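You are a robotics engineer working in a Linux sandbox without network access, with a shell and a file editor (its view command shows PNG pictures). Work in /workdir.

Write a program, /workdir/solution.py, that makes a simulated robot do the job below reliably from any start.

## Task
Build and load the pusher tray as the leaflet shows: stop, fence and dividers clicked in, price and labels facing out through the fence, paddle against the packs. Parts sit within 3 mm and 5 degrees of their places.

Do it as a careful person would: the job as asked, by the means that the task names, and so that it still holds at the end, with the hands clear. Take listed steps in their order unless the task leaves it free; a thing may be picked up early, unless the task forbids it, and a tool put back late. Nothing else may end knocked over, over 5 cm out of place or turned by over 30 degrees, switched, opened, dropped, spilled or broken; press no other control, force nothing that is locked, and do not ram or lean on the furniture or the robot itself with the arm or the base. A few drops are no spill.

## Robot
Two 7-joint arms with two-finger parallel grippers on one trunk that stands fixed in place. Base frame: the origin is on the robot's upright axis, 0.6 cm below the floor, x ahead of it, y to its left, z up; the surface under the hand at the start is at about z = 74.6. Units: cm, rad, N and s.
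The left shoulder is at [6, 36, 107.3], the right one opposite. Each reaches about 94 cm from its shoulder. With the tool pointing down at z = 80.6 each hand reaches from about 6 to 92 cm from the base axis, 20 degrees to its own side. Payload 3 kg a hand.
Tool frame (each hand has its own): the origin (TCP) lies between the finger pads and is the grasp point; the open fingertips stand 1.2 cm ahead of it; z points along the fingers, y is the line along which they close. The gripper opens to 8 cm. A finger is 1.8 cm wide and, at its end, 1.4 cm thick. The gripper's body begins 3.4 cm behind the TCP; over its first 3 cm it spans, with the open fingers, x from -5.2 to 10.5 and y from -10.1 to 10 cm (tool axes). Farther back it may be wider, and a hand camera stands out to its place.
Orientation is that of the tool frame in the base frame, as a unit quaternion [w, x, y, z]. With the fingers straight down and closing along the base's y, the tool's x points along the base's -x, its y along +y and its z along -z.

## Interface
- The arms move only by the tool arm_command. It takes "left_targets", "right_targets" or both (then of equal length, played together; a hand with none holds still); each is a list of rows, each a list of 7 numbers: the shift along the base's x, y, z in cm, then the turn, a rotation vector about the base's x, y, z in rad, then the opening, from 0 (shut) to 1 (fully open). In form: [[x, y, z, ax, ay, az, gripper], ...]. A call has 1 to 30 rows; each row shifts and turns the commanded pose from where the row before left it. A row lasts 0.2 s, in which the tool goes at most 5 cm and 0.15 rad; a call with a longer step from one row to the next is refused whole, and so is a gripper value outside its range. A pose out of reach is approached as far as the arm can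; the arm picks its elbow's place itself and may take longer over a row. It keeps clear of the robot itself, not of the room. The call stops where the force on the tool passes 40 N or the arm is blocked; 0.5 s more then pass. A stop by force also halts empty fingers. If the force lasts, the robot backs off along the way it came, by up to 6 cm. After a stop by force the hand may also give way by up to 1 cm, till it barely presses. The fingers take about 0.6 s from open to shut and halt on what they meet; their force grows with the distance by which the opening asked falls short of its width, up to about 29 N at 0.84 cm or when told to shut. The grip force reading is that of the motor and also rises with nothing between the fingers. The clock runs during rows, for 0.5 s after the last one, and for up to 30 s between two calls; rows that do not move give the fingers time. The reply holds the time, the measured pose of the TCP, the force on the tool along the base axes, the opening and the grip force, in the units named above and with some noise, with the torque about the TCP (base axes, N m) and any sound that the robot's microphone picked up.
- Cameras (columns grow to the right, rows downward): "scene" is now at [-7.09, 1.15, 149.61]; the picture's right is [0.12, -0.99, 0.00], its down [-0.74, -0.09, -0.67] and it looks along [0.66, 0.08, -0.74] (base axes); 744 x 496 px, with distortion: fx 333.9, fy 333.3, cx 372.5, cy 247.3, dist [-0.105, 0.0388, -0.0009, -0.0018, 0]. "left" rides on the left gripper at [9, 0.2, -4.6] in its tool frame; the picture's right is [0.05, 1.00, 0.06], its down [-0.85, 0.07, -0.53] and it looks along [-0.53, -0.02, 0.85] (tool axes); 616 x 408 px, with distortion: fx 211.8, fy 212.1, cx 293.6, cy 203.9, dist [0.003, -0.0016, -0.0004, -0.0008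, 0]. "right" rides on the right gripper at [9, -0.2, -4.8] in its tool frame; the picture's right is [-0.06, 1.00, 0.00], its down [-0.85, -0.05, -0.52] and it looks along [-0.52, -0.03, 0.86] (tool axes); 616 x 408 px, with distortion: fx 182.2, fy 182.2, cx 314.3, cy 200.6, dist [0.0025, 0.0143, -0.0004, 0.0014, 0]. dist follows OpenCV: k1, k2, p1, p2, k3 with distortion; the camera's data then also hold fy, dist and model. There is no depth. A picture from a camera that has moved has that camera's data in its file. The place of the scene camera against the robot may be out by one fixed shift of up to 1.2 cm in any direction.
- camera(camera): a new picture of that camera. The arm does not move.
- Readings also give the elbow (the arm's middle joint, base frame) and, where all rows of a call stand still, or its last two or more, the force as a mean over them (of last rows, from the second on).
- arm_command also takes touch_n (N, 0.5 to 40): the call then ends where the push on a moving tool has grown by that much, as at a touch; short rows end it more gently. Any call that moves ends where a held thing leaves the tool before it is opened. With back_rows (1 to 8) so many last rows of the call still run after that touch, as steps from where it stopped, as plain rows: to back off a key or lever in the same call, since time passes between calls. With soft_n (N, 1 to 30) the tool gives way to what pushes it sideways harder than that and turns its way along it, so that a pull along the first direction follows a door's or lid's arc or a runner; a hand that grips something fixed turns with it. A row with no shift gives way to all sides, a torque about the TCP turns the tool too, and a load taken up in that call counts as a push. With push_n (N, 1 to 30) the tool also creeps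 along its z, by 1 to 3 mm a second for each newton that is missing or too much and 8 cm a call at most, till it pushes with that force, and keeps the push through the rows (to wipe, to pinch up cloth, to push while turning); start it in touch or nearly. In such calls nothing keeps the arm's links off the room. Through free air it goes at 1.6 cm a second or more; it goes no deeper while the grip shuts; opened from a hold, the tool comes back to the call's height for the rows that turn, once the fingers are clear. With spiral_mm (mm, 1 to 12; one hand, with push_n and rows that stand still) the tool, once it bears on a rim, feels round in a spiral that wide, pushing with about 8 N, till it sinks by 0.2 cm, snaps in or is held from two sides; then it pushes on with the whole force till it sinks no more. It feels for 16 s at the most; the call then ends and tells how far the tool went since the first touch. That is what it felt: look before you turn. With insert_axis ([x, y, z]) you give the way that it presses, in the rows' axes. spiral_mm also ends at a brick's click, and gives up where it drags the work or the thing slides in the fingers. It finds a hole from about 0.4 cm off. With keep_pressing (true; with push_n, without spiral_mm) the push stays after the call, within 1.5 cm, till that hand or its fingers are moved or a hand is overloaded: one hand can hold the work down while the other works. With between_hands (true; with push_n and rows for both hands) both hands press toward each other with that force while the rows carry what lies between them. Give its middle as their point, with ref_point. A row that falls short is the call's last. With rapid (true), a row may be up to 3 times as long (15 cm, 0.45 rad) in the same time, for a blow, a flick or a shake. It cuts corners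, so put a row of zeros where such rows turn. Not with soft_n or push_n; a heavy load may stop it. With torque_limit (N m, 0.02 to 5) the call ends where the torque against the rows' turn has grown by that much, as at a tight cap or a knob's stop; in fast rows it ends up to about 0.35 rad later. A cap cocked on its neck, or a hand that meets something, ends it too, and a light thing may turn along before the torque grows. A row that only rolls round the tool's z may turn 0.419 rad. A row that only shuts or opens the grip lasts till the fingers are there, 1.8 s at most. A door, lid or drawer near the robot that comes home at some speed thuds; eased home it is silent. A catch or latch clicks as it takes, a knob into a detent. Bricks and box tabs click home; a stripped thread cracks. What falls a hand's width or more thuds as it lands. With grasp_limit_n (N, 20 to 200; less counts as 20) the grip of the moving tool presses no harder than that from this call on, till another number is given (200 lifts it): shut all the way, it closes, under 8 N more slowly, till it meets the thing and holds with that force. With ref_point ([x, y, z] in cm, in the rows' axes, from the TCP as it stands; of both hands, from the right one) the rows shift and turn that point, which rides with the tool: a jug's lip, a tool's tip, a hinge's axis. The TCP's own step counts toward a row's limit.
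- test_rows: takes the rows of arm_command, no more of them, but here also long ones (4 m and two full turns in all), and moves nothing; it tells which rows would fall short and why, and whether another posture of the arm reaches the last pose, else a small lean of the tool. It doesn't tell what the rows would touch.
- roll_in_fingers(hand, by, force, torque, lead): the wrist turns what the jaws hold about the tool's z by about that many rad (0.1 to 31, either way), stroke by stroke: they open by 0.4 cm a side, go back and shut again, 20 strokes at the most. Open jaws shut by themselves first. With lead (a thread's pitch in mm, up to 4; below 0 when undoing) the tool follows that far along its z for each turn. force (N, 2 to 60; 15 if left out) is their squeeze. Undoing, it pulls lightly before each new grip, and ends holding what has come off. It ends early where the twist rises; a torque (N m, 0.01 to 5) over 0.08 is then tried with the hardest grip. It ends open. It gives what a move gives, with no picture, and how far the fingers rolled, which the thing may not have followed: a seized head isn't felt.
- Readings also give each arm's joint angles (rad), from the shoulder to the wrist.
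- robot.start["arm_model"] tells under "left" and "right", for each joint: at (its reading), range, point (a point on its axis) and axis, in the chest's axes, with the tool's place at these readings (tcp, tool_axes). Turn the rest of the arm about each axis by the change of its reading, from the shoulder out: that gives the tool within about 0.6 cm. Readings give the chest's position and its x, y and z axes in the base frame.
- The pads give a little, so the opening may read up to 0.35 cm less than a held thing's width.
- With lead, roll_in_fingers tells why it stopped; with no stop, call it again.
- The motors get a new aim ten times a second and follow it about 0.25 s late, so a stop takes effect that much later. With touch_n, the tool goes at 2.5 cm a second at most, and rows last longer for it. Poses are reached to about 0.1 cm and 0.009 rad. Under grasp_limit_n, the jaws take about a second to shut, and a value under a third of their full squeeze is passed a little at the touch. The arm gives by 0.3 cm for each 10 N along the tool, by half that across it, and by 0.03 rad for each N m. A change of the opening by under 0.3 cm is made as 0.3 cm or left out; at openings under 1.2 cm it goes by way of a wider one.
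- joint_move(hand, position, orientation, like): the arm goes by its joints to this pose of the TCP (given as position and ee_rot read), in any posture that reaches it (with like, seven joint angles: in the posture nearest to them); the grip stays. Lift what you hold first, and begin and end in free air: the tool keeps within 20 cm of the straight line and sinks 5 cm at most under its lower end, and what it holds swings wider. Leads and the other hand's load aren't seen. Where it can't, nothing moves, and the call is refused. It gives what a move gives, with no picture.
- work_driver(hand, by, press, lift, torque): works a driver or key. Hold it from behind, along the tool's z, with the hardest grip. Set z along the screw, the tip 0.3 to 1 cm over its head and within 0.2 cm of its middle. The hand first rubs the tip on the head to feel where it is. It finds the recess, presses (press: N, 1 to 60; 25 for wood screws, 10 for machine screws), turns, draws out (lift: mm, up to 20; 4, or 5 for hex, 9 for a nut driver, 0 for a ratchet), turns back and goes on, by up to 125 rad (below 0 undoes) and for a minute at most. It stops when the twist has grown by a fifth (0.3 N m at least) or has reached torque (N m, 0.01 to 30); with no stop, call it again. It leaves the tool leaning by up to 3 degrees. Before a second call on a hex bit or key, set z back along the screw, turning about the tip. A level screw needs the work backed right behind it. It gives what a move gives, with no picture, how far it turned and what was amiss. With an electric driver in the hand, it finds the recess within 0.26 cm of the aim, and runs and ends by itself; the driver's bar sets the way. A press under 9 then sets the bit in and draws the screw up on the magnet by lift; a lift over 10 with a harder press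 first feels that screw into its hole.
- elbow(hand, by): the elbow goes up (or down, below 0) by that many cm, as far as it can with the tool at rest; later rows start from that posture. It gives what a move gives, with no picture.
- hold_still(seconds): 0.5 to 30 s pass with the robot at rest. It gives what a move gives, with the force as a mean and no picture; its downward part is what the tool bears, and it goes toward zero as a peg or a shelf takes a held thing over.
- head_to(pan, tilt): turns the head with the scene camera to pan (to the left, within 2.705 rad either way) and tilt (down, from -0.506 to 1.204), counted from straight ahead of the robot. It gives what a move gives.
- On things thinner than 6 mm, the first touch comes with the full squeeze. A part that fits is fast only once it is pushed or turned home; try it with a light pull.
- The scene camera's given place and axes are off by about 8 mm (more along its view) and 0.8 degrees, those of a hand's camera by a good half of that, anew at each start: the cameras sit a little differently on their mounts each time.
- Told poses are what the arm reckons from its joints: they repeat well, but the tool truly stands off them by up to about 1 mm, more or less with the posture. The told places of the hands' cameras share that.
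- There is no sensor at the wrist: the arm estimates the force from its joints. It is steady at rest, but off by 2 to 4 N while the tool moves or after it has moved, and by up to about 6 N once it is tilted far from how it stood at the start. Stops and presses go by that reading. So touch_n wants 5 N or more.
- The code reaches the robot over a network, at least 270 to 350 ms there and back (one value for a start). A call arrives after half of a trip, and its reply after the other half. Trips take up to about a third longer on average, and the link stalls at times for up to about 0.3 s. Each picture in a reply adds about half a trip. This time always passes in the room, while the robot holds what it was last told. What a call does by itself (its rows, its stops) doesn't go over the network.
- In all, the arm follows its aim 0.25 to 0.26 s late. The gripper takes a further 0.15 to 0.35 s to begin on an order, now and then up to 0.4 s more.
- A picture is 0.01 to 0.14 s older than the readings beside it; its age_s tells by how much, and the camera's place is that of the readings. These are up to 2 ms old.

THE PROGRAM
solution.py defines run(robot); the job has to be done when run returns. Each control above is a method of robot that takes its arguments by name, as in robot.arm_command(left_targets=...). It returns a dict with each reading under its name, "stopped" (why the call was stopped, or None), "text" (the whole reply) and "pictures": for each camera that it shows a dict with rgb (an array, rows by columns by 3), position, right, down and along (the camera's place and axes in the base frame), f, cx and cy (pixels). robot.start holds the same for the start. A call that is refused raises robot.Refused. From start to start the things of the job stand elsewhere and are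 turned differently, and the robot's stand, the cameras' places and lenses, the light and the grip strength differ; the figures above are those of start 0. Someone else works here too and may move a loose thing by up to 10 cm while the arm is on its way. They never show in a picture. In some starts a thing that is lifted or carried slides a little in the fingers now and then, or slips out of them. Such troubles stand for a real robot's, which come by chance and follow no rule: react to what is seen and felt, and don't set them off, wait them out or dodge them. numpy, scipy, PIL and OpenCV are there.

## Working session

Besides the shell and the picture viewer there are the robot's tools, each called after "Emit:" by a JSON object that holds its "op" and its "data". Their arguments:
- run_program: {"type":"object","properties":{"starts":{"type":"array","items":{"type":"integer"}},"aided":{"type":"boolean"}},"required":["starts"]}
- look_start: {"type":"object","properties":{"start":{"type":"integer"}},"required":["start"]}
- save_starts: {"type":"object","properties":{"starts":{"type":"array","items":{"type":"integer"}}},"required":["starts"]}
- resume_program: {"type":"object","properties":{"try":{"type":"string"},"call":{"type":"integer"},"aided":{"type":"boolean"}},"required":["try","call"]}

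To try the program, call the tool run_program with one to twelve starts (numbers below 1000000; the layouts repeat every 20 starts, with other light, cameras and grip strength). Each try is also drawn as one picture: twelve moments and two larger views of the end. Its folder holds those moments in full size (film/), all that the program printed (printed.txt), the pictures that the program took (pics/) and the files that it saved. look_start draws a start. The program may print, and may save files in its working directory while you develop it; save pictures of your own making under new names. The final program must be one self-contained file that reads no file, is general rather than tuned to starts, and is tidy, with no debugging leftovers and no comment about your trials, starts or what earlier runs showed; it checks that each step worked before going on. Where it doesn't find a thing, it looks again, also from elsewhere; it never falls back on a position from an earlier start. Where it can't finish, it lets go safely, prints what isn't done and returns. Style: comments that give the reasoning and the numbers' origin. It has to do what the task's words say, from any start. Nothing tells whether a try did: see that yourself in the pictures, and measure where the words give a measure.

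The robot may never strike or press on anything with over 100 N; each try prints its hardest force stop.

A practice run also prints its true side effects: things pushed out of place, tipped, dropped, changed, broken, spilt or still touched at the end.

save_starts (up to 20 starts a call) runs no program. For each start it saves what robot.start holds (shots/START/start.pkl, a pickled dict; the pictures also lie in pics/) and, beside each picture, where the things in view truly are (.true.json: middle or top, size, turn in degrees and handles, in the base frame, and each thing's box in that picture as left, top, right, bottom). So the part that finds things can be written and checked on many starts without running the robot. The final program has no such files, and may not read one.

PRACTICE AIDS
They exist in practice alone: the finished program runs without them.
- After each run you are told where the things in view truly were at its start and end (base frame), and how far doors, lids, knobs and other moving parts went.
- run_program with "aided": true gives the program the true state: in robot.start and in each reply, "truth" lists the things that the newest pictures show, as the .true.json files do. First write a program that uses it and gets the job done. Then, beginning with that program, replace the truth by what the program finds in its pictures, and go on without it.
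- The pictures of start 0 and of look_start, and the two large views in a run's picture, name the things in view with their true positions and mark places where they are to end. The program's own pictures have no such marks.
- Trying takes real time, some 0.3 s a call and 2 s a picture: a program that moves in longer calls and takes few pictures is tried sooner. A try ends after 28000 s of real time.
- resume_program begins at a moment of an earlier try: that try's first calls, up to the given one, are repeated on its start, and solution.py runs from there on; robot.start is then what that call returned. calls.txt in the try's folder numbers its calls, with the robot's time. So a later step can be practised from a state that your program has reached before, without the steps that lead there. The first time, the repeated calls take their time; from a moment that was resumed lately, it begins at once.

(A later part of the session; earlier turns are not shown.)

```bash
cd /workdir && cat src/f_plan.py src/i_job.py
```

```text
# ---------------------------------------------------------------------------------------------
# Choosing grasps. A thing that lies on the wrong face, or within the wrong arm's reach, is set
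# down on the way and taken anew; a pack that leaves the hand no room is set aside first.
# ---------------------------------------------------------------------------------------------

FINGERTIP = 1.2     # ahead of the TCP
SLACK = 0.6         # least room between open fingers and a thing, both sides together
BRUSHING = 0.6      # a hand that comes nearer than this to a pack might knock it over
RUN_UP = 0.5        # room between the fingertips and what they are about to push
DETOUR = 4.0        # cost of one more move; a barely usable grasp costs about as much

# grasp: the tool's pose in the thing's frame as it lies. hold: the thing's pose in the shut hand.
# taker: the move by which the other hand takes the thing over, if the place is in the air.
Move = collections.namedtuple("Move", "arm grasp hold width place final blockers taker", defaults=(None, False, [], None))


class Grasps:
    """Tool poses in a thing's frame, each with the width between the fingers and a cost."""

    def __init__(self, rows):
        self.tools, self.widths, self.costs = map(np.array, zip(*rows))

    def move(self, arm, number, **more):
        return Move(arm, self.tools[number], inverse(self.tools[number]), self.widths[number])._replace(**more)


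def pinches_of(thing):
    """Each pinch of the thing, from all round its closing axis, as far as the thing leaves room."""
    pad = np.array([(x, 0, z) for x in np.linspace(-0.8, 0.8, 7) for z in np.linspace(-0.4, 1.1, 7)])
    for point, axis, width, cost in thing.kind.pinches:
        width, ahead = width * thing.scale, np.roll(axis, 1)
        tools = [thing.sized(pose(point, np.c_[np.cross(y, ahead), y, ahead])) @ turn(angle * Y)
                 for y in (axis, -axis) for angle in np.arange(0, 360, 5) * DEG]
        # The hand has to stay clear of the thing's other parts even if it comes 2 mm off.
        centres, radii = hand_balls([T @ shift(x, 0, 0.15) for T in tools for x in (-0.15, 0.15)], width + 0.2)
        for tool, gap in zip(tools, (thing.body.gap(centres) - radii).reshape(len(tools), -1).min(axis=1)):
            covered = (thing.body.gap(carry(tool, pad + (width / 2 - 0.05) * Y)) < 0).mean() if gap > 0.03 else 0
            if covered > 0.2:
                yield tool, width, cost + (1 - covered) ** 2


def presses_on(spot, angles=range(0, 360, 15), leans=range(-30, 31, 10)):
    """Poses of the shut hand with its fingertips on a spot, given as a pose whose z points out of the thing."""
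    return Grasps((spot @ turn(angle * DEG * Z) @ DOWN @ turn(lean * DEG * Y) @ shift(0.8 * np.sign(lean), 0, -FINGERTIP),
                   0, abs(lean) / 8) for angle in angles for lean in leans)


def pushes_on(paddle, point):
    """Poses of the shut hand with its fingertips RUN_UP before or behind a point of the paddle."""
    spot, side = paddle.sized(pose(point)), np.sign(point[0])
    for lean, roll, way in itertools.product(np.arange(0, 41, 5) * DEG, np.arange(-20, 21, 5) * DEG, TWO_WAYS):
        # The two fingertips together are 1.8 cm long and 2.8 cm wide.
        tool = (spot @ shift(z=1.5 * abs(roll)) @ turn(roll * X) @ turn(side * lean * Y)
                @ shift(0.9 * side, 0, FINGERTIP) @ way @ DOWN)
        centres, radii = hand_balls(tool, 0)
        if (paddle.body.gap(centres) - radii - 0.2 * (radii > 1.2)).min() > -0.1:
            yield shift(side * RUN_UP) @ tool, 0, 12 * abs(roll)


def grasp_costs(room, thing, grasps, places, movable=(), wanted=True, slant=0.4):
    """Cost of each grasp (place by arm by grasp) with the thing at each place; infinite where it can't be.

    slant is the sine of the angle by which the fingers may close off the level; at 1 the hand may point anywhere.
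    """
    tools = np.reshape(places, (-1, 1, 4, 4)) @ grasps.tools
    costs = np.full((len(places), 2, len(grasps.tools)), np.inf)
    lean, off_level = np.arccos(np.clip(-tools[..., 2, 2], -1, 1)), abs(tools[..., 2, 1])
    place, grasp = np.nonzero(wanted & ((lean < 73 * DEG) & (off_level < slant) | (slant == 1)))
    centres, radii = hand_balls(tools[place, grasp], grasps.widths[grasp] + SLACK)
    over_table = (centres[..., 2] - radii).min(axis=1) - room.table
    usable = over_table > (-0.2 if thing.kind is DIVIDER else 0.1)     # beside a divider, the fingers feel for it
    gaps = np.zeros(len(place))
    others = room.besides(thing) if room.holder(thing) else room.things
    gaps[usable] = room.gaps_to([t for t in others if t not in (thing, *movable)], centres[usable], radii)
    usable &= gaps > 0.05
    if not usable.any():
        return costs
    place, grasp, centres = place[usable], grasp[usable], centres[usable]
    base = grasps.costs[grasp] + lean[place, grasp] ** 2 + 0.3 / (gaps[usable] + 0.1) + 0.1 / np.maximum(over_table[usable], 0.1)
    for other in movable:
        gaps = room.gaps_to([other], centres, radii)
        base += np.where(gaps < BRUSHING, 1.5 * DETOUR, 0.2 * (FAR - gaps))
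    for number, arm in enumerate(room.arms):
        joints, strain = arm.postures(tools[place, grasp])
        links, sizes = arm.balls(tools[place, grasp], joints, 0)
        links, sizes = links[:, len(radii):], sizes[len(radii):]
        gaps = np.minimum(room.gaps_to(room.things, links, sizes), (links[..., 2] - sizes).min(axis=1) - room.table)
        for T in arm.shunned:       # what went wrong once is not tried again while there is another way
            strain += 2 * (np.linalg.norm((tools[place, grasp] - T) * [3, 3, 3, 1], axis=(1, 2)) < 1)
        costs[place, number, grasp] = np.where(gaps > 1, base + 1.5 * strain, np.inf)
    return costs


def ways_to_take(thing):
    """How the thing may be taken to lie, in its own frame, and at what cost."""
    yield from ((way, 0) for way in thing.kind.ways)
    if thing.kind is CARD:
        # At the very end of the arm's reach the hand has to lean across the card. The fingers
        # then tip the card, and its light holder rocks a little till the card is out.
        pinch = thing.sized(pose(CARD.pinches[0][0]))
        for angle in (-20, -15, -10, -5, 5, 10, 15, 20):
            yield pinch @ turn(angle * DEG * X) @ inverse(pinch), abs(angle) * DETOUR / 5


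def plan(room, thing, goals, drawbacks=0, movable=()):
    """The next move on the cheapest way that takes the thing to one of the goals, each with its drawback; or None."""
    holder = room.holder(thing)
    rows = list(pinches_of(thing))
    grasps = Grasps(rows + [(inverse(holder.hold), holder.width, 0)] if holder else rows)
    ways, extra = map(np.array, zip(*ways_to_take(thing)))
    if holder:
        take = np.full((1, 2, len(grasps.tools)), np.inf)
        take[0, room.arms.index(holder), -1] = 0
    else:
        take = grasp_costs(room, thing, grasps, thing.pose @ ways, movable, slant=0.9) + extra[:, None, None]

    places = goals
    onward = put = grasp_costs(room, thing, grasps, goals, movable) + np.reshape(drawbacks, (-1, 1, 1))
    # A single stop needs only the grasps that work at either end; more stops need them all.
    at_ends = np.isfinite(np.concatenate([take, put])).any(axis=(0, 1))
    for stops, wanted, worth in ((1, at_ends, DETOUR), (3, True, 3 * DETOUR)) if thing.kind is not CARD else ():
        if (take.min(axis=0) + onward.min(axis=0, initial=np.inf)).min() > take.min() + put.min(initial=np.inf) + worth:
            rests = room.resting_places(thing)
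            there = grasp_costs(room, thing, grasps, rests, movable, wanted)
            if holder and np.isinf(there[..., -1]).all():
                # It has slid so that the hand would meet the table first: it is let go from just above.
                held = np.arange(len(grasps.tools)) == len(rows)
                there = np.minimum(there, grasp_costs(room, thing, grasps, up(1.5, np.array(rests)), movable, held))
            places, onward = goals + rests, put
            for _ in range(stops):
                remaining = (there + onward.min(axis=0)).min(axis=(1, 2)) + DETOUR
                onward = np.concatenate([put, there + remaining[:, None, None]])

    total = take.min(axis=0) + onward.min(axis=0, initial=np.inf)
    if np.isinf(total.min()):
        return plan_handover(room, thing, grasps, take[0], put.min(axis=0, initial=np.inf))
    arm, grasp = np.unravel_index(total.argmin(), total.shape)
    way, place, tool = ways[take[:, arm, grasp].argmin()], onward[:, arm, grasp].argmin(), grasps.tools[grasp]
    hand = hand_balls([thing.pose @ way @ tool, places[place] @ tool], grasps.widths[grasp] + SLACK)
    plan.cost = (total.min(), take[:, arm, grasp].min())  # DEV
    return grasps.move(room.arms[arm], grasp, grasp=way @ tool, place=places[place], final=place < len(goals),
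                       blockers=[other for other in movable if room.gaps_to([other], *hand).min() < BRUSHING])


def plan_handover(room, thing, grasps, take, put):
    """A divider on its side can't be turned up on the table: one hand holds it up, and the other takes it."""
    gives, gets = [np.isfinite(costs).any(axis=0) for costs in (take, put)]
    if thing.kind is not DIVIDER or not gives.any() or not gets.any():
        return None
    places = [shift(46, y, room.table + 25) @ turn(angle * DEG * Z) for y in (-8, 8) for angle in range(0, 360, 30)]
    give = (take + grasp_costs(room, thing, grasps, places, (), gives, slant=1))[..., gives]
    get = (put + grasp_costs(room, thing, grasps, places, (), gets))[..., gets]
    takers = hand_balls(grasps.tools[gets], 3)
    clear = [gaps_between(*takers, *hand_balls(tool, OPEN)) > PASSING for tool in grasps.tools[gives]]
    total = give[..., None] + get[:, ::-1, None] + np.where(clear, 0, np.inf)
    for _ in range(40):
        place, number, first, second = np.unravel_index(total.argmin(), total.shape)
        if np.isinf(total.min()):
            break
        plan.cost = (total.min(), 0)  # DEV
        moves = [grasps.move(room.arms[number], np.flatnonzero(gives)[first], place=places[place]),
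                 grasps.move(room.arms[1 - number], np.flatnonzero(gets)[second], place=places[place])]
        balls = [m.arm.balls(m.place @ m.grasp, m.arm.postures(m.place @ m.grasp)[0], m.width) for m in moves]
        if gaps_between(*balls[0], *balls[1]) > PASSING:
            return moves[0]._replace(taker=moves[1])
        total[place, number, first] = np.inf
    return None


def nudges(room, thing):
    """How fingertips on a thing's top can move it, as (their poses, the thing's poses on the way, drawback)."""
    if thing.kind is PACK and abs(thing.pose[2, 1]) > 0.8:
        # On its face a pack is too wide for the jaws. Fingertips that press toward a lower edge, 19
        # degrees off square so that they don't skid, can roll it over that edge; at 64 degrees it tips.
        side = np.sign(thing.pose[2, 1])
        for z, inward, drawback in ((0, 1, 0), (9.5, -1, 2 * DETOUR)):
            edge, axis = thing.sized(shift(0, -2.3 * side, z)), -side * inward * X
            spot = thing.sized(shift(0, 2.3 * side, z + 2.2 * inward)) @ turn((19 * inward - 90) * side * DEG * X)
            yield (presses_on(spot @ shift(z=0.2), (90, 270), (0,)),
                   [thing.pose @ edge @ turn(angle * DEG * axis) @ inverse(edge) for angle in range(0, 81, 10)], drawback)
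    heights = carry(thing.pose, thing.body.corners)[:, 2]
    top, drags = np.r_[thing.middle[:2], heights.max()], []
    lengths = (4,) if room.propped(thing, room.besides(thing)) else (4, 8, 14)      # what it lies on may come along
    for angle, length in itertools.product(np.arange(0, 360, 20) * DEG, lengths):
        path = [pose(turn(angle * Z)[:3, 0] * far) @ thing.pose for far in np.linspace(0, length, 8)]
        gaps, overhang = room.gaps_at(thing, path), room.overhang(carry(path[-1], thing.body.middle))
        if gaps.min() > min(gaps[0], 0.4) - 0.15 and overhang < max(room.overhang(thing.middle) - 2, -1.5):
            drags.append((path, 4 * DETOUR + room.crowding(thing, path[-1]) - gaps[-1] + max(overhang, 0)))
    for path, drawback in sorted(drags, key=lambda drag: drag[1])[:4]:
        yield presses_on(inverse(thing.pose) @ pose(top), leans=(-20, 0, 20)), path, drawback


def card_costs(room, card, places, goal):
    """For each place of the card, the cost of taking it to the goal in one move, packs aside."""
    grasps, packs = Grasps(pinches_of(card)), room.of_kind(PACK)
    costs = grasp_costs(room, card, grasps, places, packs) + grasp_costs(room, card, grasps, [goal], packs)
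    return costs.min(axis=(1, 2))


def within_one_reach(room, card, goal):
    return np.isfinite(card_costs(room, card, [card.pose @ way for way, _ in ways_to_take(card)], goal)).any()


def handing_places(room, card, goal):
    """Places for the card's holder from which one hand can take the card to the goal, with their costs."""
    places = room.resting_places(card.base)
    return places, card_costs(room, card, [T @ inverse(card.base.pose) @ card.pose for T in places], goal)
# ---------------------------------------------------------------------------------------------
# The job, in the leaflet's order
# ---------------------------------------------------------------------------------------------

TRIES = 10
NEAR_ENOUGH = 0.3, 5 * DEG      # as the task has it
PADDLE_WITHIN = 0.13, 3 * DEG   # the packs go by the paddle
PACK_WITHIN = 0.2, 4 * DEG      # while they can still be taken out again


class Job:
    def __init__(self, robot):
        self.robot = robot
        self.room = Room([Arm(robot, name, self.listen) for name in ("left", "right")], 74.2)
        self.eyes = Eyes(robot, self.room)
        self.hands = Hands(self.room, self.eyes)
        self.clicked = False    # whether the part last put in has been heard to click
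        self.seats = {}         # each part in the tray, with its seat in its base
        self.homes = {}         # each holder that was moved, with where it stood
        self.surveys = 0

    def listen(self, reply):
        self.clicked |= any(sound in str(reply.get("heard")) for sound in ("snap", "click"))
        for arm in self.room.arms:
            arm.read(reply)
            if arm.holding():
                self.room.move(arm.load, arm.pose @ arm.hold)

    def steps(self):
        return [("find the parts", self.survey),
                ("slide the paddle on", self.fit_paddle),
                ("put the spring in", self.fit_spring),
                ("click the fence in", self.click_in, FENCE, FENCE_SEAT),
                ("click the stop in", self.click_in, STOP, STOP_SEAT),
                ("put the price card in", self.fit_card),
                ("leave the card's holder where it was", self.put_holder_back),
                ("click the first divider in", self.click_in, DIVIDER, DIVIDER_SEATS[0]),
                ("click the second divider in", self.click_in, DIVIDER, DIVIDER_SEATS[1]),
                ("push the paddle back", self.move_paddle, PADDLE_BACK),
                ("load the front pack", self.load_front_pack),
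                ("load the rear pack", self.load_rear_pack),
                ("load the middle pack", self.load_middle_pack),
                ("push the paddle against the packs", self.move_paddle, PADDLE_SEAT),
                ("find every part in its place", self.inspect)]

    def attempt(self, step, *arguments):
        """Do a step, starting over from what is then seen whenever it goes wrong. Tells whether it is done."""
        for _ in range(TRIES):
            try:
                self.eyes.find_lost()
                step(*arguments)
                return True
            except (Trouble, self.robot.Refused) as trouble:
                print(f"Trouble: {trouble}")
                self.hands.back_off()
        return False

    def finish(self):
        """Leave whatever is still held on the table, and take the hands away."""
        for arm in self.room.arms:
            if arm.load:
                self.hands.get_rid_of_load(arm)
        for arm in self.room.arms:
            self.room.park(arm)

    def survey(self):
        room, eyes = self.room, self.eyes
        for arm in room.arms:       # first above the leaflet's height, wherever it may stand
            arm.go(pose((min(arm.aim[0, 3], 52), arm.aim[1, 3], 112), arm.aim[:3, :3]))
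            room.park(arm)
        eyes.find_track_and_leaflet()
        self.surveys += 1
        views = eyes.calibrate(self.surveys - 1)
        page = carry(room.things[1].pose, room.things[1].look.points)
        eyes.find_leaflet([room.things[1].middle], sorted(views, key=lambda view: -view.sees(page).mean())[:7])
        eyes.find_parts(views)
        note("survey", None, None)  # DEV

    def next_part(self, kind):
        """The part of that kind to go on with: one that has been begun, else the nearest to the track."""
        parts = [part for part in self.room.of_kind(kind) if part not in self.seats]
        return min(parts, key=lambda part: (not self.room.holder(part), self.room.track.gap(part.middle)))

    def lies_in(self, part, base, seat, within=NEAR_ENOUGH):
        return not self.room.holder(part) and np.less(part.off(base.pose @ seat), within).all()

    def bring_over(self, part, base, seat, depth):
        """Hold the part above its seat. Gives the arm, and the place, as the part is turned to go there."""
        move = self.hands.fetch(part, lambda: ([base.pose @ seat @ way for way in part.kind.ways], 0))
        seat = min((seat @ way for way in part.kind.ways), key=lambda T: apart(base.pose @ T, move.place)[1])
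        self.hands.hold_over(move.arm, base, seat, depth)
        return move.arm, base.pose @ seat

    def put_in(self, part, base, seat, depth, across):
        """Set the part into a seat of that depth, unless it is there already."""
        if not self.lies_in(part, base, seat):
            arm, place = self.bring_over(part, base, seat, depth)
            self.clicked = False
            self.hands.lower_into(arm, place, depth, across)
            self.hands.release(arm, place, base)
        part.base = base

    def check(self, part, base, seat, within=NEAR_ENOUGH):
        """Make sure that the part is in its seat; before it counts as amiss, it is looked at from more sides."""
        room, eyes = self.room, self.eyes
        part.base = base
        views = [eyes.picture(arm) for arm in room.arms if not arm.parked()]
        for sights in ([], [(part.middle, bearing, 55, 22) for bearing in (-50, 10, 70)]):
            views += eyes.sweep(eyes.nearer_arm(part.middle), sights) if sights else []
            seen = eyes.confirm(part, views)
            note("check", part, None, seen, *part.off(base.pose @ seat))  # DEV
            if seen and self.lies_in(part, base, seat, within):
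                self.seats[part] = seat
                return
        if not seen:
            room.lost.append(part)
        raise Trouble(f"the {part.kind.name} is not in its seat")

    def fit_paddle(self):
        """Set the paddle down behind the rail, and push it on."""
        room, paddle = self.room, self.room.of_kind(PADDLE)[0]
        entry = paddle.sized(PADDLE_ENTRY)
        in_line = shift(min(room.along(paddle), entry[0, 3]), 0, entry[2, 3])
        self.put_in(paddle, room.track, in_line if self.lies_in(paddle, room.track, in_line) else entry, 0, X)
        self.move_paddle(PADDLE_SEAT, (0.25, 3 * DEG))

    def move_paddle(self, seat, within=PADDLE_WITHIN):
        room, paddle = self.room, self.room.of_kind(PADDLE)[0]
        seat = paddle.sized(seat)
        if abs(room.along(paddle) - seat[0, 3]) > within[0] / 2:
            self.hands.push_paddle(paddle, seat[0, 3])
        self.check(paddle, room.track, seat, within)

    def fit_spring(self):
        spring, paddle = self.next_part(SPRING), self.room.of_kind(PADDLE)[0]
        seat = spring.sized(SPRING_IN_PADDLE)
        self.put_in(spring, paddle, seat, CUP_DEPTH, Y)
        self.check(spring, paddle, seat)

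    def click_in(self, kind, seat):
        """Set a part into its socket, let go and press it home: in the middle, and if need be toward the ends."""
        part = self.next_part(kind)
        along, across = (X, Y) if kind is DIVIDER else (Y, X)
        self.put_in(part, self.room.track, part.sized(seat), SLAB_TOP - SOCKET_FLOOR, across)
        top = part.body.corners[part.body.corners[:, 2] > part.body.high[2] - 0.01]
        for share in (0, 0.6, -0.6):
            if not self.clicked:
                self.hands.press(part, top.mean(axis=0) + share * (top @ along).max() * along, lambda: self.clicked)
        if not self.clicked:
            part.base = None
            self.room.lost.append(part)
            raise Trouble(f"the {kind.name} did not click")
        self.seats[part], self.clicked = part.sized(seat), False

    def fit_card(self):
        room, hands, card = self.room, self.hands, self.next_part(CARD)
        seat = card.sized(CARD_SEAT)
        if card.base and card.base.kind is CARD_HOLDER:
            under_way = room.holder(card.base)
            if not under_way and not self.eyes.read_card(card):
                room.lost.append(card)
                raise Trouble("the price card is not to be read")
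            # A card can't be laid down for the other hand, but it can be taken there in its holder.
            if under_way or not within_one_reach(room, card, room.track.pose @ seat):
                self.homes.setdefault(card.base, card.base.pose)
                hands.set_down(hands.fetch(card.base, lambda: handing_places(room, card, room.track.pose @ seat)))
        self.put_in(card, room.track, seat, SLOT_DEPTH * card.scale, Y)
        self.check(card, room.track, seat)

    def put_holder_back(self):
        for holder, home in self.homes.items():
            self.hands.set_down(self.hands.fetch(holder, lambda: ([home], 0)))

    def load_pack(self, x, clear=0.0):
        """Stand a pack in the lane at that x. It is lowered so far clear of the fence or paddle, and then moved up."""
        pack, track = self.next_part(PACK), self.room.track
        seat, depth = pack.sized(PACK_SEATS[0]), LANE_DEPTH * pack.scale
        seat[0, 3] = x
        if not self.lies_in(pack, track, seat, PACK_WITHIN):
            arm, place = self.bring_over(pack, track, shift(clear) @ seat, depth)
            self.hands.lower_into(arm, place, depth, Y)
            tool = track.pose @ seat @ inverse(arm.hold)
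            tool[2, 3] = arm.pose[2, 3] + 0.08
            arm.go(up(0.15, arm.aim), tool, pace=0.04)
            arm.settle(tool)
            self.hands.release(arm, track.pose @ seat, track)
        self.check(pack, track, seat, PACK_WITHIN)

    def packs_in_lane(self):
        return sorted((part for part in self.seats if part.kind is PACK), key=self.room.along)

    def load_front_pack(self):
        self.load_pack(PACK_SEATS[0][0, 3] * self.room.track.scale, 0.5)

    def load_rear_pack(self):
        paddle = self.room.of_kind(PADDLE)[0]
        self.load_pack(self.room.along(paddle) - PACK_TO_PADDLE * paddle.scale - 0.05, -0.5)

    def load_middle_pack(self):
        self.load_pack(np.mean([self.room.along(pack) for pack in self.packs_in_lane()]))

    def inspect(self):
        """Look over the parts that are not clicked fast."""
        self.seats.update((pack, pack.sized(seat)) for pack, seat in zip(self.packs_in_lane(), PACK_SEATS))
        for part, seat in self.seats.items():
            if part.kind in (SPRING, PACK):
                self.check(part, part.base, seat)


def run(robot):
    job = Job(robot)
    steps = job.steps()
    while steps and job.attempt(*steps[0][1:]):
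        steps.pop(0)
    job.room.lost.clear()
    job.attempt(job.finish)
    print("Not done: " + "; ".join(name for name, *_ in steps) if steps else "The tray is built and loaded.")
```

```bash
cd /workdir && cat src/h_hands.py src/e_room.py
```

```text
# ---------------------------------------------------------------------------------------------
# Handling: taking, carrying, setting down and pressing
# ---------------------------------------------------------------------------------------------

GENTLE, FIRM = 20, 200      # limits of the grip's force: the least there is, and none
OVER = 2.5          # a load is looked at this far above the highest thing that it is to pass
PROUD = 0.42        # till it is pressed, a part stands up to 0.3 above its socket's floor; on the rim, 0.6


class Hands:
    def __init__(self, room, eyes):
        self.room, self.eyes = room, eyes
        self.misses = collections.Counter()     # how often each part has not gone into its seat

    def clear_above(self, tool, least=4):
        """The tool pose raised till the whole hand is above anything that may stand on the table."""
        centres, radii = hand_balls(tool, OPEN)
        return up(max(self.room.table + TALLEST + 0.5 - (centres[..., 2] - radii).min(), least), tool)

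    def back_off(self):
        """After a mishap: note what has slipped out, and lift the hands off whatever they are near."""
        room = self.room
        for arm in room.arms:
            if arm.load and not arm.holding():
                room.lost.append(arm.load)
                arm.load = None
            if not arm.load and arm.width < OPEN - 0.5:
                arm.set_opening(min(arm.width + 1.5, OPEN))
            if arm.pose[2, 3] < room.table + 2 * TALLEST and room.passing_gaps(arm, [arm.pose], arm.joints)[0] < 1:
                arm.feel(up(3.5, arm.aim), step=0.4, force=12)

    def opening_for(self, tool, thing, width, spare):
        """The widest opening, up to so much more than the thing's width, that its neighbours allow."""
        openings = np.minimum(width + np.linspace(spare, SLACK, 5), OPEN)
        gaps = self.room.gaps_to([t for t in self.room.things if t is not thing], *hand_balls([tool] * 5, openings))
        return openings[np.argmax(gaps >= min(0.4, gaps[-1] - 0.01))]

    def still_there(self, arm, thing):
        """Look whether the thing and its neighbours are as planned; find them again if they are not."""
        view, planned = self.eyes.picture(arm), thing.pose
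        lost = [other for other in self.eyes.strayed(view) if other is not thing.carrier]
        # From some sides a thing's edges hardly show; then its colour has to do.
        if not self.eyes.confirm(thing, [view]) and agreement(thing, [view], self.room.besides(thing)) < 0.6:
            lost.append(thing)
        distance, angle = thing.off(planned)
        if not lost and distance < 1 and angle < 12 * DEG:
            return True
        self.room.lost += lost
        arm.go(self.clear_above(arm.aim), pace=0.5)
        self.eyes.find_lost()
        return False

    def grip(self, thing, move):
        """Shut the fingers on the thing. Tells whether it was still where the move was planned for."""
        room, arm, held = self.room, move.arm, self.room.holder(thing)
        # The hand comes in as steeply as its pads allow, from where the fingertips are 1 cm clear of the thing.
        closing = move.grasp[:3, 1]
        back = unit(thing.pose[2, :3] - closing * (thing.pose[2, :3] @ closing))
        near = pose(back * max(((thing.body.corners - move.grasp[:3, 3]) @ back).max() + FINGERTIP + 1, 2)) @ move.grasp
        if not held:
            room.park(room.other(arm))
        arm.opening = OPEN
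        room.bring(arm, self.clear_above(thing.pose @ near, 1.5), [thing.pose @ move.grasp])
        if not held and not self.still_there(arm, thing):
            return False
        touched = False
        if apart(arm.aim, thing.pose @ near)[0] > 2:
            touched = arm.feel(thing.pose @ near, step=0.5, force=8)
            if not touched and not self.still_there(arm, thing):
                return False
        tool = thing.pose @ move.grasp
        if not touched:
            arm.opening = self.opening_for(tool, thing, move.width, 2.4)
            arm.go(thing.pose @ near, pace=0.3)
            lying = thing.kind is DIVIDER and move.width > 1    # it is so low that the fingers need all the depth there is
            if arm.feel(arm.aim_for(up(-0.5 * lying, tool)), step=0.25):
                touched = arm.pose[2, 3] > tool[2, 3] + 0.35 + 0.3 * lying
                arm.go(up(0.1, arm.aim))
        if not touched:
            if thing.kind is CARD:      # a thin thing would be met with the full squeeze
                arm.set_opening(1.2)
            arm.set_opening(0, grasp_limit_n=GENTLE if thing.kind is PACK else FIRM)
        note("grip", thing, None, touched, arm.width, move.width, *step_between(tool, arm.pose)[:3])  # DEV
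        if touched or not max(move.width - 0.45, move.width / 3) < arm.width < move.width + 0.2:
            arm.shunned.append(tool)
            room.lost += [] if held else [thing]
            raise Trouble(f"the fingers missed the {thing.kind.name}")
        # The jaws have centred and squared the thing between them.
        arm.hold = pose((inverse(arm.pose) @ tool)[:3, 3] * [1, 0, 1]) @ move.hold
        arm.load, arm.gripped, thing.base = thing, arm.width, None
        return True

    def fetch(self, thing, goals, lift=3.5):
        """Get the thing into a hand that can take it to a goal; goals() gives them and their drawbacks."""
        room = self.room
        for _ in range(10):
            held = room.holder(thing)
            move = plan(room, thing, *goals(), room.movable_for(thing))
            if not move:
                if not held and thing.kind is not CARD:
                    self.nudge(thing)
                raise Trouble(f"there is no way to take the {thing.kind.name} to its place as it lies")
            note("plan", thing, None, plan.cost[0], move.arm.side, move.final, len(move.blockers))  # DEV
            in_the_way = [arm.load for arm in room.arms if arm.load not in (None, thing)] + move.blockers
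            if in_the_way:
                self.set_aside(in_the_way[0])
                continue
            if not held:
                if not self.grip(thing, move):
                    continue
                move.arm.go(up(lift, move.arm.aim), pace=0.2)
                move.arm.check_load()
            if move.final:
                return move
            (self.hand_over if move.taker else self.set_down)(move)
        raise Trouble(f"could not get hold of the {thing.kind.name}")

    def set_aside(self, thing):
        def goals():
            places = self.room.resting_places(thing)
            return places, [self.room.crowding(thing, T) + 2 * DETOUR * (1 - T[2, 2]) for T in places]     # best upright

        self.set_down(self.fetch(thing, goals))

    def get_rid_of_load(self, arm):
        """Leave the load on a free spot, or failing that on whatever is under it."""
        try:
            self.set_aside(arm.load)
        except Trouble:
            if arm.load:
                arm.feel(up(self.room.table - arm.aim[2, 3], arm.aim), step=0.3)
                self.release(arm, arm.load.pose)

    def tool_for(self, arm, place, short=0.2):
        """The tool pose that puts the load at that place, or little short of it, however it now sits in the fingers."""
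        tool, grasp = place @ inverse(arm.hold), Grasps([(inverse(arm.hold), arm.width - SLACK / 2, 0)])
        costs = grasp_costs(self.room, arm.load, grasp, [up(short, place)])
        if np.isinf(costs[0, self.room.arms.index(arm), 0]) or apart(arm.pose, tool)[1] > 25 * DEG:
            raise Trouble(f"the {arm.load.kind.name} does not sit in the fingers as planned")
        return tool

    def set_down(self, move):
        room, arm, thing = self.room, move.arm, move.arm.load
        tool = move.place @ inverse(arm.hold)
        room.bring(arm, up(OVER, tool), [tool])
        self.eyes.measure_load(arm, self.eyes.views_at_hand(arm, arm.load), with_track=False)
        tool = self.tool_for(arm, move.place, short=1.5)
        room.make_way(arm, [tool])
        arm.go(up(OVER - 0.5, tool), pace=0.3)
        if not arm.feel(up(0.5, tool), step=0.3):
            arm.feel(arm.aim_for(up(-1.5, tool)))
        note("down", thing, None, arm.pose[2, 3] - tool[2, 3])  # DEV
        if arm.pose[2, 3] > tool[2, 3] + 1.5:
            arm.shunned.append(tool)
            raise Trouble(f"something lies where the {thing.kind.name} was to be set down")
        self.release(arm, move.place)

    def hand_over(self, move):
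        arm, thing = move.arm, move.arm.load
        self.room.bring(arm, move.place @ inverse(arm.hold))
        if not self.eyes.measure_load(arm, self.eyes.views_at_hand(arm, arm.load), with_track=False):
            arm.shunned.append(arm.pose)
            raise Trouble(f"the {thing.kind.name} is not to be made out in the fingers")
        self.grip(thing, move.taker)
        arm.load = None
        arm.set_opening(OPEN)
        arm.go(arm.aim @ shift(z=-7), pace=0.3)

    def release(self, arm, place, base=None):
        """Let go of the load, which then lies at that place, and take the hand up."""
        arm.check_load()
        thing, arm.load = arm.load, None
        thing.base = base
        self.room.move(thing, place)
        arm.set_opening(self.opening_for(arm.pose, thing, arm.width, 1.6))
        self.lift_off(arm)

    def lift_off(self, arm):
        arm.go(up(2, arm.aim), pace=0.15)
        self.room.make_way(arm, [self.clear_above(arm.aim)])
        arm.go(self.clear_above(arm.aim), pace=0.5)

    def hold_over(self, arm, base, seat, depth):
        """Bring the load above its seat in the base, and measure both with both hands' cameras."""
        room, eyes, watcher = self.room, self.eyes, self.room.other(arm)
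        for _ in range(3):
            tool = base.pose @ seat @ inverse(arm.hold)
            room.bring(arm, up(depth + OVER, tool), [up(depth, tool)])
            views = eyes.views_at_hand(arm, arm.load)
            if not eyes.confirm(room.track, views):
                eyes.search(room.track, eyes.area(room.track.middle, 14, 14, 1), views)
            elif not eyes.measure_load(arm, views, with_track=True):
                watcher.shunned.append(watcher.pose)
            elif np.linalg.norm((base.pose @ seat @ inverse(arm.hold) - tool)[:2, 3]) < 3:
                if base is not room.track:
                    eyes.confirm(base, views)
                return
        raise Trouble(f"the {arm.load.kind.name} is not to be made out in the fingers")

    def lower_into(self, arm, place, depth, across):
        """Lower the load, by feel, that deep between its guides to its place.

        If it has landed on their rim more than once, it is tried a little aside along across, its own axis.
        """
        load = arm.load
        aside = (0, 0, 0.12, -0.12, 0.24, -0.24)[self.misses[load] % 6]
        tool = pose(aside * place[:3, :3] @ across) @ self.tool_for(arm, place)
        self.room.make_way(arm, [up(depth, tool), up(depth / 2, tool), tool])
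        arm.go(up(depth + OVER - 0.5, tool), pace=0.3)

        def height():
            arm.check_load()
            return arm.pose[2, 3] - tool[2, 3]

        touched = arm.feel(arm.aim_for(up(depth + 0.5, tool)), step=0.4)
        if not touched:
            arm.settle(up(depth + 0.5, tool))
            touched = depth > 1.5 and (arm.feel(arm.aim_for(up(depth - 0.7, tool)))
                                       or arm.feel(arm.aim_for(up(0.5, tool)), step=0.35))
        touched = touched or arm.feel(arm.aim_for(up(-0.8, tool)))
        note("lower", load, None, aside, *step_between(tool, arm.pose)[:3], touched)  # DEV
        if PROUD < height() < depth + 0.35:     # any higher, it must have slid down in the fingers
            self.wiggle(arm)
            arm.feel(up(-height() - 0.5, arm.aim))
            note("wiggled", load, None, *step_between(tool, arm.pose)[:3])  # DEV
        if height() > PROUD or height() < -0.35 and self.misses[load] < 2:
            self.misses[load] += 1
            arm.go(up(max(depth + 0.6 - height(), 0.5), arm.aim), pace=0.15)
            raise Trouble(f"the {load.kind.name} does not go into its seat")

    def wiggle(self, arm):
        """Friction can hold a part on the bevel of its seat: circle and twist by a millimetre, under about 3 N."""
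        about, twist = pose(arm.load.middle), 0.12 / arm.load.body.radius
        start = up(-0.12, arm.aim)
        arm.go(*[shift(0.12 * np.cos(a), 0.12 * np.sin(a)) @ about @ turn(twist * np.sin(1.5 * a) * Z) @ inverse(about) @ start
                 for a in np.arange(0, 720, 45) * DEG], start)

    def reach(self, thing, options):
        """Choose where the shut fingertips go, from options (their poses, the thing's path, drawback).

        Gives the arm, the tool's poses along the path, and the path.
        """
        room, choices, loose = self.room, [], self.room.movable_for(thing)
        moving_too = [t for t in room.things if t.base is thing or thing.kind is PADDLE and t.kind is PACK and t.base]
        for grasps, path, drawback in options:
            costs = drawback + sum(grasp_costs(room, thing, grasps, places, movable, slant=0.7).max(axis=0, initial=0)
                                   for places, movable in ((path[:1], loose), (path[1:], loose + moving_too)))
            costs += [[np.dot(apart(arm.pose, thing.pose @ T), (0.002, 0.1)) for T in grasps.tools] for arm in room.arms]
            arm, grasp = np.unravel_index(costs.argmin(), costs.shape)
            choices.append((costs.min(), room.arms[arm], [T @ grasps.tools[grasp] for T in path], path))
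        cost, arm, tools, path = min(choices, key=lambda choice: choice[0], default=[np.inf] * 4)
        note("reach", thing, None, cost)  # DEV
        if np.isinf(cost):
            raise Trouble(f"no hand can get at the {thing.kind.name}")
        for pack in loose:
            if room.gaps_to([pack], *hand_balls(tools, SLACK)).min() < BRUSHING:
                self.set_aside(pack)
        return arm, tools, path

    def touch(self, arm, tools):
        """Set the shut fingertips down at the first of these tool poses. Tells how much too high they met something."""
        arm.opening = 0
        self.room.bring(arm, up(OVER, tools[0]), tools)
        if not arm.feel(arm.aim_for(up(0.5, tools[0])), step=0.4):
            arm.feel(arm.aim_for(up(-0.8, tools[0])))
        note("touch", None, None, *step_between(tools[0], arm.pose)[:3])  # DEV
        return arm.pose[2, 3] - tools[0][2, 3]

    def push_paddle(self, paddle, to):
        """Push the paddle along the rail to that x."""
        room, eyes, track = self.room, self.eyes, self.room.track
        side = np.sign(room.along(paddle) - to)
        point = ON_PLATE if side < 0 else ON_SPRING if any(t.base is paddle for t in room.things) else ON_CUP
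        path = [paddle.pose, track.pose @ shift(to, 0, SLAB_TOP * track.scale)]
        arm, tools, _ = self.reach(paddle, [(Grasps(pushes_on(paddle, point)), path, 0)])
        arm.opening = 0
        room.bring(arm, self.clear_above(tools[0]), tools)
        if not eyes.confirm(paddle, eyes.views_at_hand(arm, paddle)):
            room.lost.append(paddle)
        tool = paddle.pose @ inverse(path[0]) @ tools[0]
        room.make_way(arm, [up(5, tool), *tools])
        if room.lost or apart(tool, tools[0])[0] > 1 or arm.feel(arm.aim_for(tool), step=0.4):
            arm.shunned.append(tool)
            raise Trouble("the paddle is not where it was")
        slack = RUN_UP
        # The track is so light that a paddle that sticks would take it along unfelt: each stroke is checked by eye.
        for most in (2.5, 4, 4, 4, 4, 4):
            left = side * (room.along(paddle) - to)
            if left < 0.06:
                break
            stroke, before = min(left - 0.3 * (left > 0.6) - 0.3 * slack, most), arm.pose
            arm.feel(arm.aim_for(pose(-side * (slack + stroke) * track.pose[:3, 0]) @ before), min(stroke / 4, 0.25) + 0.05, 12)
            expected = paddle.moved(pose(step_between(before, arm.pose)[:3] + side * slack * track.pose[:3, 0]) @ paddle.pose)
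            views = eyes.views_at_hand(arm, paddle) if room.other(arm).parked() else [eyes.picture(a) for a in room.arms]
            eyes.confirm(track, views)
            room.slide(paddle, room.along(expected))
            seen, slack = eyes.confirm(paddle, views), 0
            note("pushed", paddle, None, stroke, side * (room.along(paddle) - to), *arm.force)  # DEV
            if not seen or side * (room.along(paddle) - to) > left - stroke + 1:
                room.lost.append(paddle)
                break
        arm.go(pose(side * RUN_UP * track.pose[:3, 0]) @ arm.aim, pace=0.1)
        self.lift_off(arm)
        if room.lost:
            raise Trouble("the paddle does not slide along the rail")

    def nudge(self, thing):
        """Tip up a thing that the fingers can't get round, or drag it into the open."""
        self.room.lost.append(thing)
        arm, tools, path = self.reach(thing, nudges(self.room, thing))
        self.touch(arm, tools)
        stopped = arm.go(*[T @ inverse(thing.pose) @ arm.aim for T in path], pace=0.35, push_n=8)
        note("nudged", thing, None, bool(stopped), *apart(path[0], path[-1]), *arm.force)  # DEV
        arm.aim = arm.pose
        arm.go(arm.aim @ shift(z=-3), pace=0.2)
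        arm.go(self.clear_above(arm.aim), pace=0.5)

    def press(self, thing, point, clicked):
        """Press on a point of the thing's top, harder and harder till clicked()."""
        arm, tools, _ = self.reach(thing, [(presses_on(pose(point)), [thing.pose], 0)])
        height, tool = self.touch(arm, tools), arm.aim
        if abs(height) < 0.45:
            # The arm gives about 1 cm for 28 N, so each step adds some 6 N; the robot stops at 40 N.
            for _ in range(7):
                if clicked() or arm.force[2] > 32 or arm.go(up(-0.22, arm.aim)):
                    break
        note("pressed", thing, None, clicked(), *arm.force, *step_between(tool, arm.pose)[:3])  # DEV
        arm.go(up(1, tool), pace=0.15)
        arm.go(self.clear_above(tool), pace=0.5)
# ---------------------------------------------------------------------------------------------
# Keeping clear
# ---------------------------------------------------------------------------------------------

FAR = 4.0           # gaps wider than this are all alike
PASSING = 2.2       # gap kept at speed: the arm lags behind its aim and rounds corners
TALLEST = 11.0      # no part of the kit stands higher
LOW = 1.6           # about the height of the track and the holders, on which a falling part may stay


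class Room:
    """What is known to be in the way: the table, the things on it and the two arms."""

    def __init__(self, arms, table):
        self.arms, self.table = arms, table
        self.things = []
        self.lost = []          # those of them that have to be sought anew
        self.footing = box((20, 110), 50, (table,))     # the part of the table on which the kit lies
        self.unseen = TALLEST   # until the table is surveyed, a pack may be anywhere

    def other(self, arm):
        return self.arms[self.arms[0] is arm]

    def of_kind(self, kind):
        return [thing for thing in self.things if thing.kind is kind]

    @property
    def track(self):
        return self.things[0]

    def holder(self, thing):
        return next((arm for arm in self.arms if arm.load is thing), None)

    def move(self, thing, to):
        """Note that a thing, with all that sits in it, is now at that pose."""
        for rider in self.things:
            if rider.base is thing:
                self.move(rider, to @ inverse(thing.pose) @ rider.pose)
        thing.pose = to

    def along(self, thing):
        """How far behind the track's middle the thing is."""
        return (inverse(self.track.pose) @ thing.pose)[0, 3]

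    def slide(self, paddle, to):
        """Note that the paddle has slid along the rail to that x, and the packs before it as far as they had to."""
        packs = sorted((pack for pack in self.of_kind(PACK) if pack.base), key=self.along, reverse=True)
        for number, thing in enumerate([paddle, *packs]):
            ahead = (PACK_TO_PADDLE + (number - 1) * PACK_PITCH) * thing.scale
            far = min(to - ahead - self.along(thing), 0) if number else to - self.along(thing)
            self.move(thing, pose(far * self.track.pose[:3, 0]) @ thing.pose)

    def besides(self, thing):
        """All things but this one and what sits in it."""
        return [t for t in self.things if thing is None or thing not in (t, t.base)]

    def movable_for(self, thing):
        """The packs that may be set aside to get at that thing."""
        return [] if self.holder(thing) or thing.kind is PACK else [pack for pack in self.of_kind(PACK) if not pack.base]

    def clashes(self, thing, others):
        """Whether the thing would lie partly inside the table or another thing."""
        points = carry(thing.pose, thing.look.points)
        return points[:, 2].min() < self.table - 0.5 or any(
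            (other.look.gap(carry(inverse(other.pose), points)) < -0.35).any() for other in others)

    def propped(self, thing, others):
        """Whether one of the others is near enough to hold the thing off the table."""
        return min(other.gap(carry(thing.pose, thing.body.points)).min() for other in others) < 0.5

    def overhang(self, spots):
        """How far spots lie outside the footing. The table's edges are not known, but it lies under that."""
        sides = ConvexHull(self.footing[:, :2]).equations
        return (spots[..., :2] @ sides[:, :2].T + sides[:, 2]).max(axis=-1)

    def gaps_at(self, thing, places):
        """The gaps that the thing would leave to the others at these places."""
        points = thing.body.points[::5]
        return self.gaps_to(self.besides(thing), np.array([carry(T, points) for T in places]), 0)

    def resting_places(self, thing):
        """Poses in which the thing can be left on free spots of the table."""
        if thing.kind is CARD:      # it can't be picked off the bare table
            return [holder.pose @ way @ thing.sized(CARD_IN_HOLDER) for holder in self.of_kind(CARD_HOLDER) for way in TWO_WAYS]
        spots = grid(self.footing.mean(axis=0), 40, 60, 1.5).reshape(-1, 3)
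        spots = spots[self.overhang(spots) < -1.5]
        room = np.min([t.gap(spots) for t in self.things], axis=0)
        rests = thing.kind.rests[:{PADDLE: 3, FENCE: 3, STOP: 3, PACK: 2, DIVIDER: 2}.get(thing.kind, 1)]
        places = []
        for _ in range(12):
            spot = spots[room.argmax()]
            room[np.linalg.norm(spots - spot, axis=1) < 10] = 0
            places += [thing.resting(rest, spot, angle) for rest in rests for angle in np.arange(0, 360, 30) * DEG]
        return [T for T, gap in zip(places, self.gaps_at(thing, places)) if gap > 2]

    def crowding(self, thing, place):
        """How much the thing would hinder a hand, 10 cm wide to each side, at the other parts."""
        middle = carry(place, thing.body.middle)
        return sum(max(0, 17 - t.gap(middle)) / 2 for t in self.things
                   if t is not thing and t.kind in (TRACK, PADDLE, SPRING, FENCE, STOP, CARD, DIVIDER))

    def gaps_to(self, things, centres, radii):
        """For each row of balls, its least gap to the things and to the room around the table."""
        x, y, z = np.moveaxis(centres, 2, 0).copy()
        radii = np.broadcast_to(radii, x.shape)
        # There may be a wall right behind the kit, and signs as tall as the leaflet on the next tables.
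        low, high = self.footing.min(axis=0), self.footing.max(axis=0)
        aside, height = np.maximum(low[1] - y, y - high[1]), z - self.table
        around = np.minimum(high[0] + 8 - x, np.maximum(height - 30, 0.7 * (height + 11 - aside)))
        gaps = np.minimum(around - radii, FAR)
        within = radii + FAR
        for thing in things:
            corners = carry(thing.pose, thing.body.corners)
            middle, half = (corners.max(axis=0) + corners.min(axis=0)) / 2, np.ptp(corners, axis=0) / 2
            near = np.nonzero((abs(x - middle[0]) - half[0] < within) & (abs(y - middle[1]) - half[1] < within)
                              & (z - middle[2] - half[2] < within))
            gaps[near] = np.minimum(gaps[near], thing.gap(centres[near]) - radii[near])
        return gaps.min(axis=1)

    def gaps_to_other_arm(self, arm, centres, radii):
        other = self.other(arm)
        return gaps_between(centres, radii, *other.balls(other.pose, other.joints, other.width))

    def passing_gaps(self, arm, tools, joints):
        """Least gaps of the arm, with what it holds, to everything else, for each tool pose."""
        others = self.besides(arm.load)
        centres, radii = arm.balls(tools, joints, max(arm.width, arm.opening))
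        gaps = [self.gaps_to(others, centres, radii), self.gaps_to_other_arm(arm, centres, radii),
                (centres[..., 2] - radii).min(axis=1) - self.table - self.unseen]
        if arm.load:
            points = np.array([carry(T @ arm.hold, arm.load.body.points[::3]) for T in tools])
            gaps += [self.gaps_to(others, points, 0), points[..., 2].min(axis=1) - self.table]
        return np.min(gaps, axis=0)

    def route(self, arm, goal):
        """The lowest clear way to the goal: straight up, across by the joints, and straight down.

        Gives the tool poses at both ends of the way across and the postures along it, or None.
        """
        ends, (last, strain) = (arm.aim, goal), arm.postures(goal)
        if np.isinf(strain[0]):
            return None
        at_ends = self.passing_gaps(arm, ends, [arm.joints, last[0]])
        for height in min(T[2, 3] for T in ends) + np.array([0, 3, 6, 9, 13, 17, 22, 28, 35]):
            (rise, rising), (fall, falling) = arm.climb(arm.aim, height, arm.joints), arm.climb(goal, height)
            # Legs of one radian at most keep the tool as near to their chords as joint_move wants.
            legs = 1 + int(abs(falling[-1] - rising[-1])[:6].max())
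            arched = min(rise[-1][2, 3], fall[-1][2, 3]) < height - 1       # an end is too far off to be raised
            keys = np.linspace(rising[-1], falling[-1], 1 + max(legs, 3 * arched))
            if arched:
                keys[1:-1] = [arm.climb(T, height, q)[1][-1] for T, q in zip(arm.forward(keys)[0], keys)][1:-1]
            # So many cm, at most, does the hand move for one radian of each joint.
            count = 1 + int((abs(np.diff(keys, axis=0)) * [80, 80, 60, 60, 35, 35, 12]).max() / 2.5)
            across = np.vstack([np.linspace(a, b, 1 + count)[1:] for a, b in zip(keys, keys[1:])])
            tools, joints = np.array([*rise, *arm.forward(across)[0][:-1], *fall]), [*rising, *across[:-1], *falling]
            # Near its ends, a way need be no freer than the end itself.
            wanted = np.min([np.minimum(PASSING, gap - 0.3 + 0.12 * np.linalg.norm((tools - end)[:, :2, 3], axis=1))
                             for gap, end in zip(at_ends, ends)], axis=0)
            if (self.passing_gaps(arm, tools, joints) >= wanted).all():
                return rise[-1], fall[-1], keys[1:]
        return None

    def travel(self, arm, goal, then=()):
        """Take the arm to the goal. Tells whether there is a way, and it reaches the poses meant to follow."""
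        route = self.route(arm, goal)
        if not route:
            return False
        lifted, over, postures = route
        pace, stopped = 0.5 if arm.load else 0.8, None
        if lifted[2, 3] > arm.aim[2, 3] or not arm.load and abs(arm.width - arm.opening) > 0.3:
            stopped = arm.go(lifted, pace=pace)
        stopped = stopped or arm.swing(postures, over)
        if not stopped and over[2, 3] > goal[2, 3]:
            stopped = arm.go(goal, pace=pace)
        distance, angle = apart(arm.pose, goal)
        if stopped or distance > 1 or angle > 3 * DEG:
            arm.aim = arm.pose
            arm.shunned += [] if stopped else [goal, *then]
            raise Trouble(stopped or f"the {arm.name} arm fell short")
        return not then or arm.can_follow(then)

    def park(self, arm):
        """If the way is barred, the other arm leaves first; else this one feels its way up."""
        other = self.other(arm)
        for _ in range(4):
            if arm.parked() or self.travel(arm, arm.parking):
                return
            if other.parked() or other.load or not self.travel(other, other.parking):
                arm.feel(shift(z=6) @ arm.aim, step=0.5, force=10)
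        raise Trouble(f"the {arm.name} arm has no way out")

    def make_way(self, arm, tools):
        """Park the other arm if it is near any of these tool poses."""
        joints = arm.postures(tools)[0]
        if not self.other(arm).load and self.gaps_to_other_arm(arm, *arm.balls(tools, joints, OPEN)).min() < PASSING:
            self.park(self.other(arm))

    def bring(self, arm, goal, then=()):
        """Travel, with the other arm out of the way; an empty hand may start afresh from its parking place."""
        self.make_way(arm, [goal, *then])
        for first in [None] + [a for a in (self.other(arm), arm) if not a.load]:
            if first:
                self.park(first)
            if self.travel(arm, goal, then):
                return
        arm.shunned += [goal, *then]
        raise Trouble(f"the {arm.name} arm has no clear way")
```

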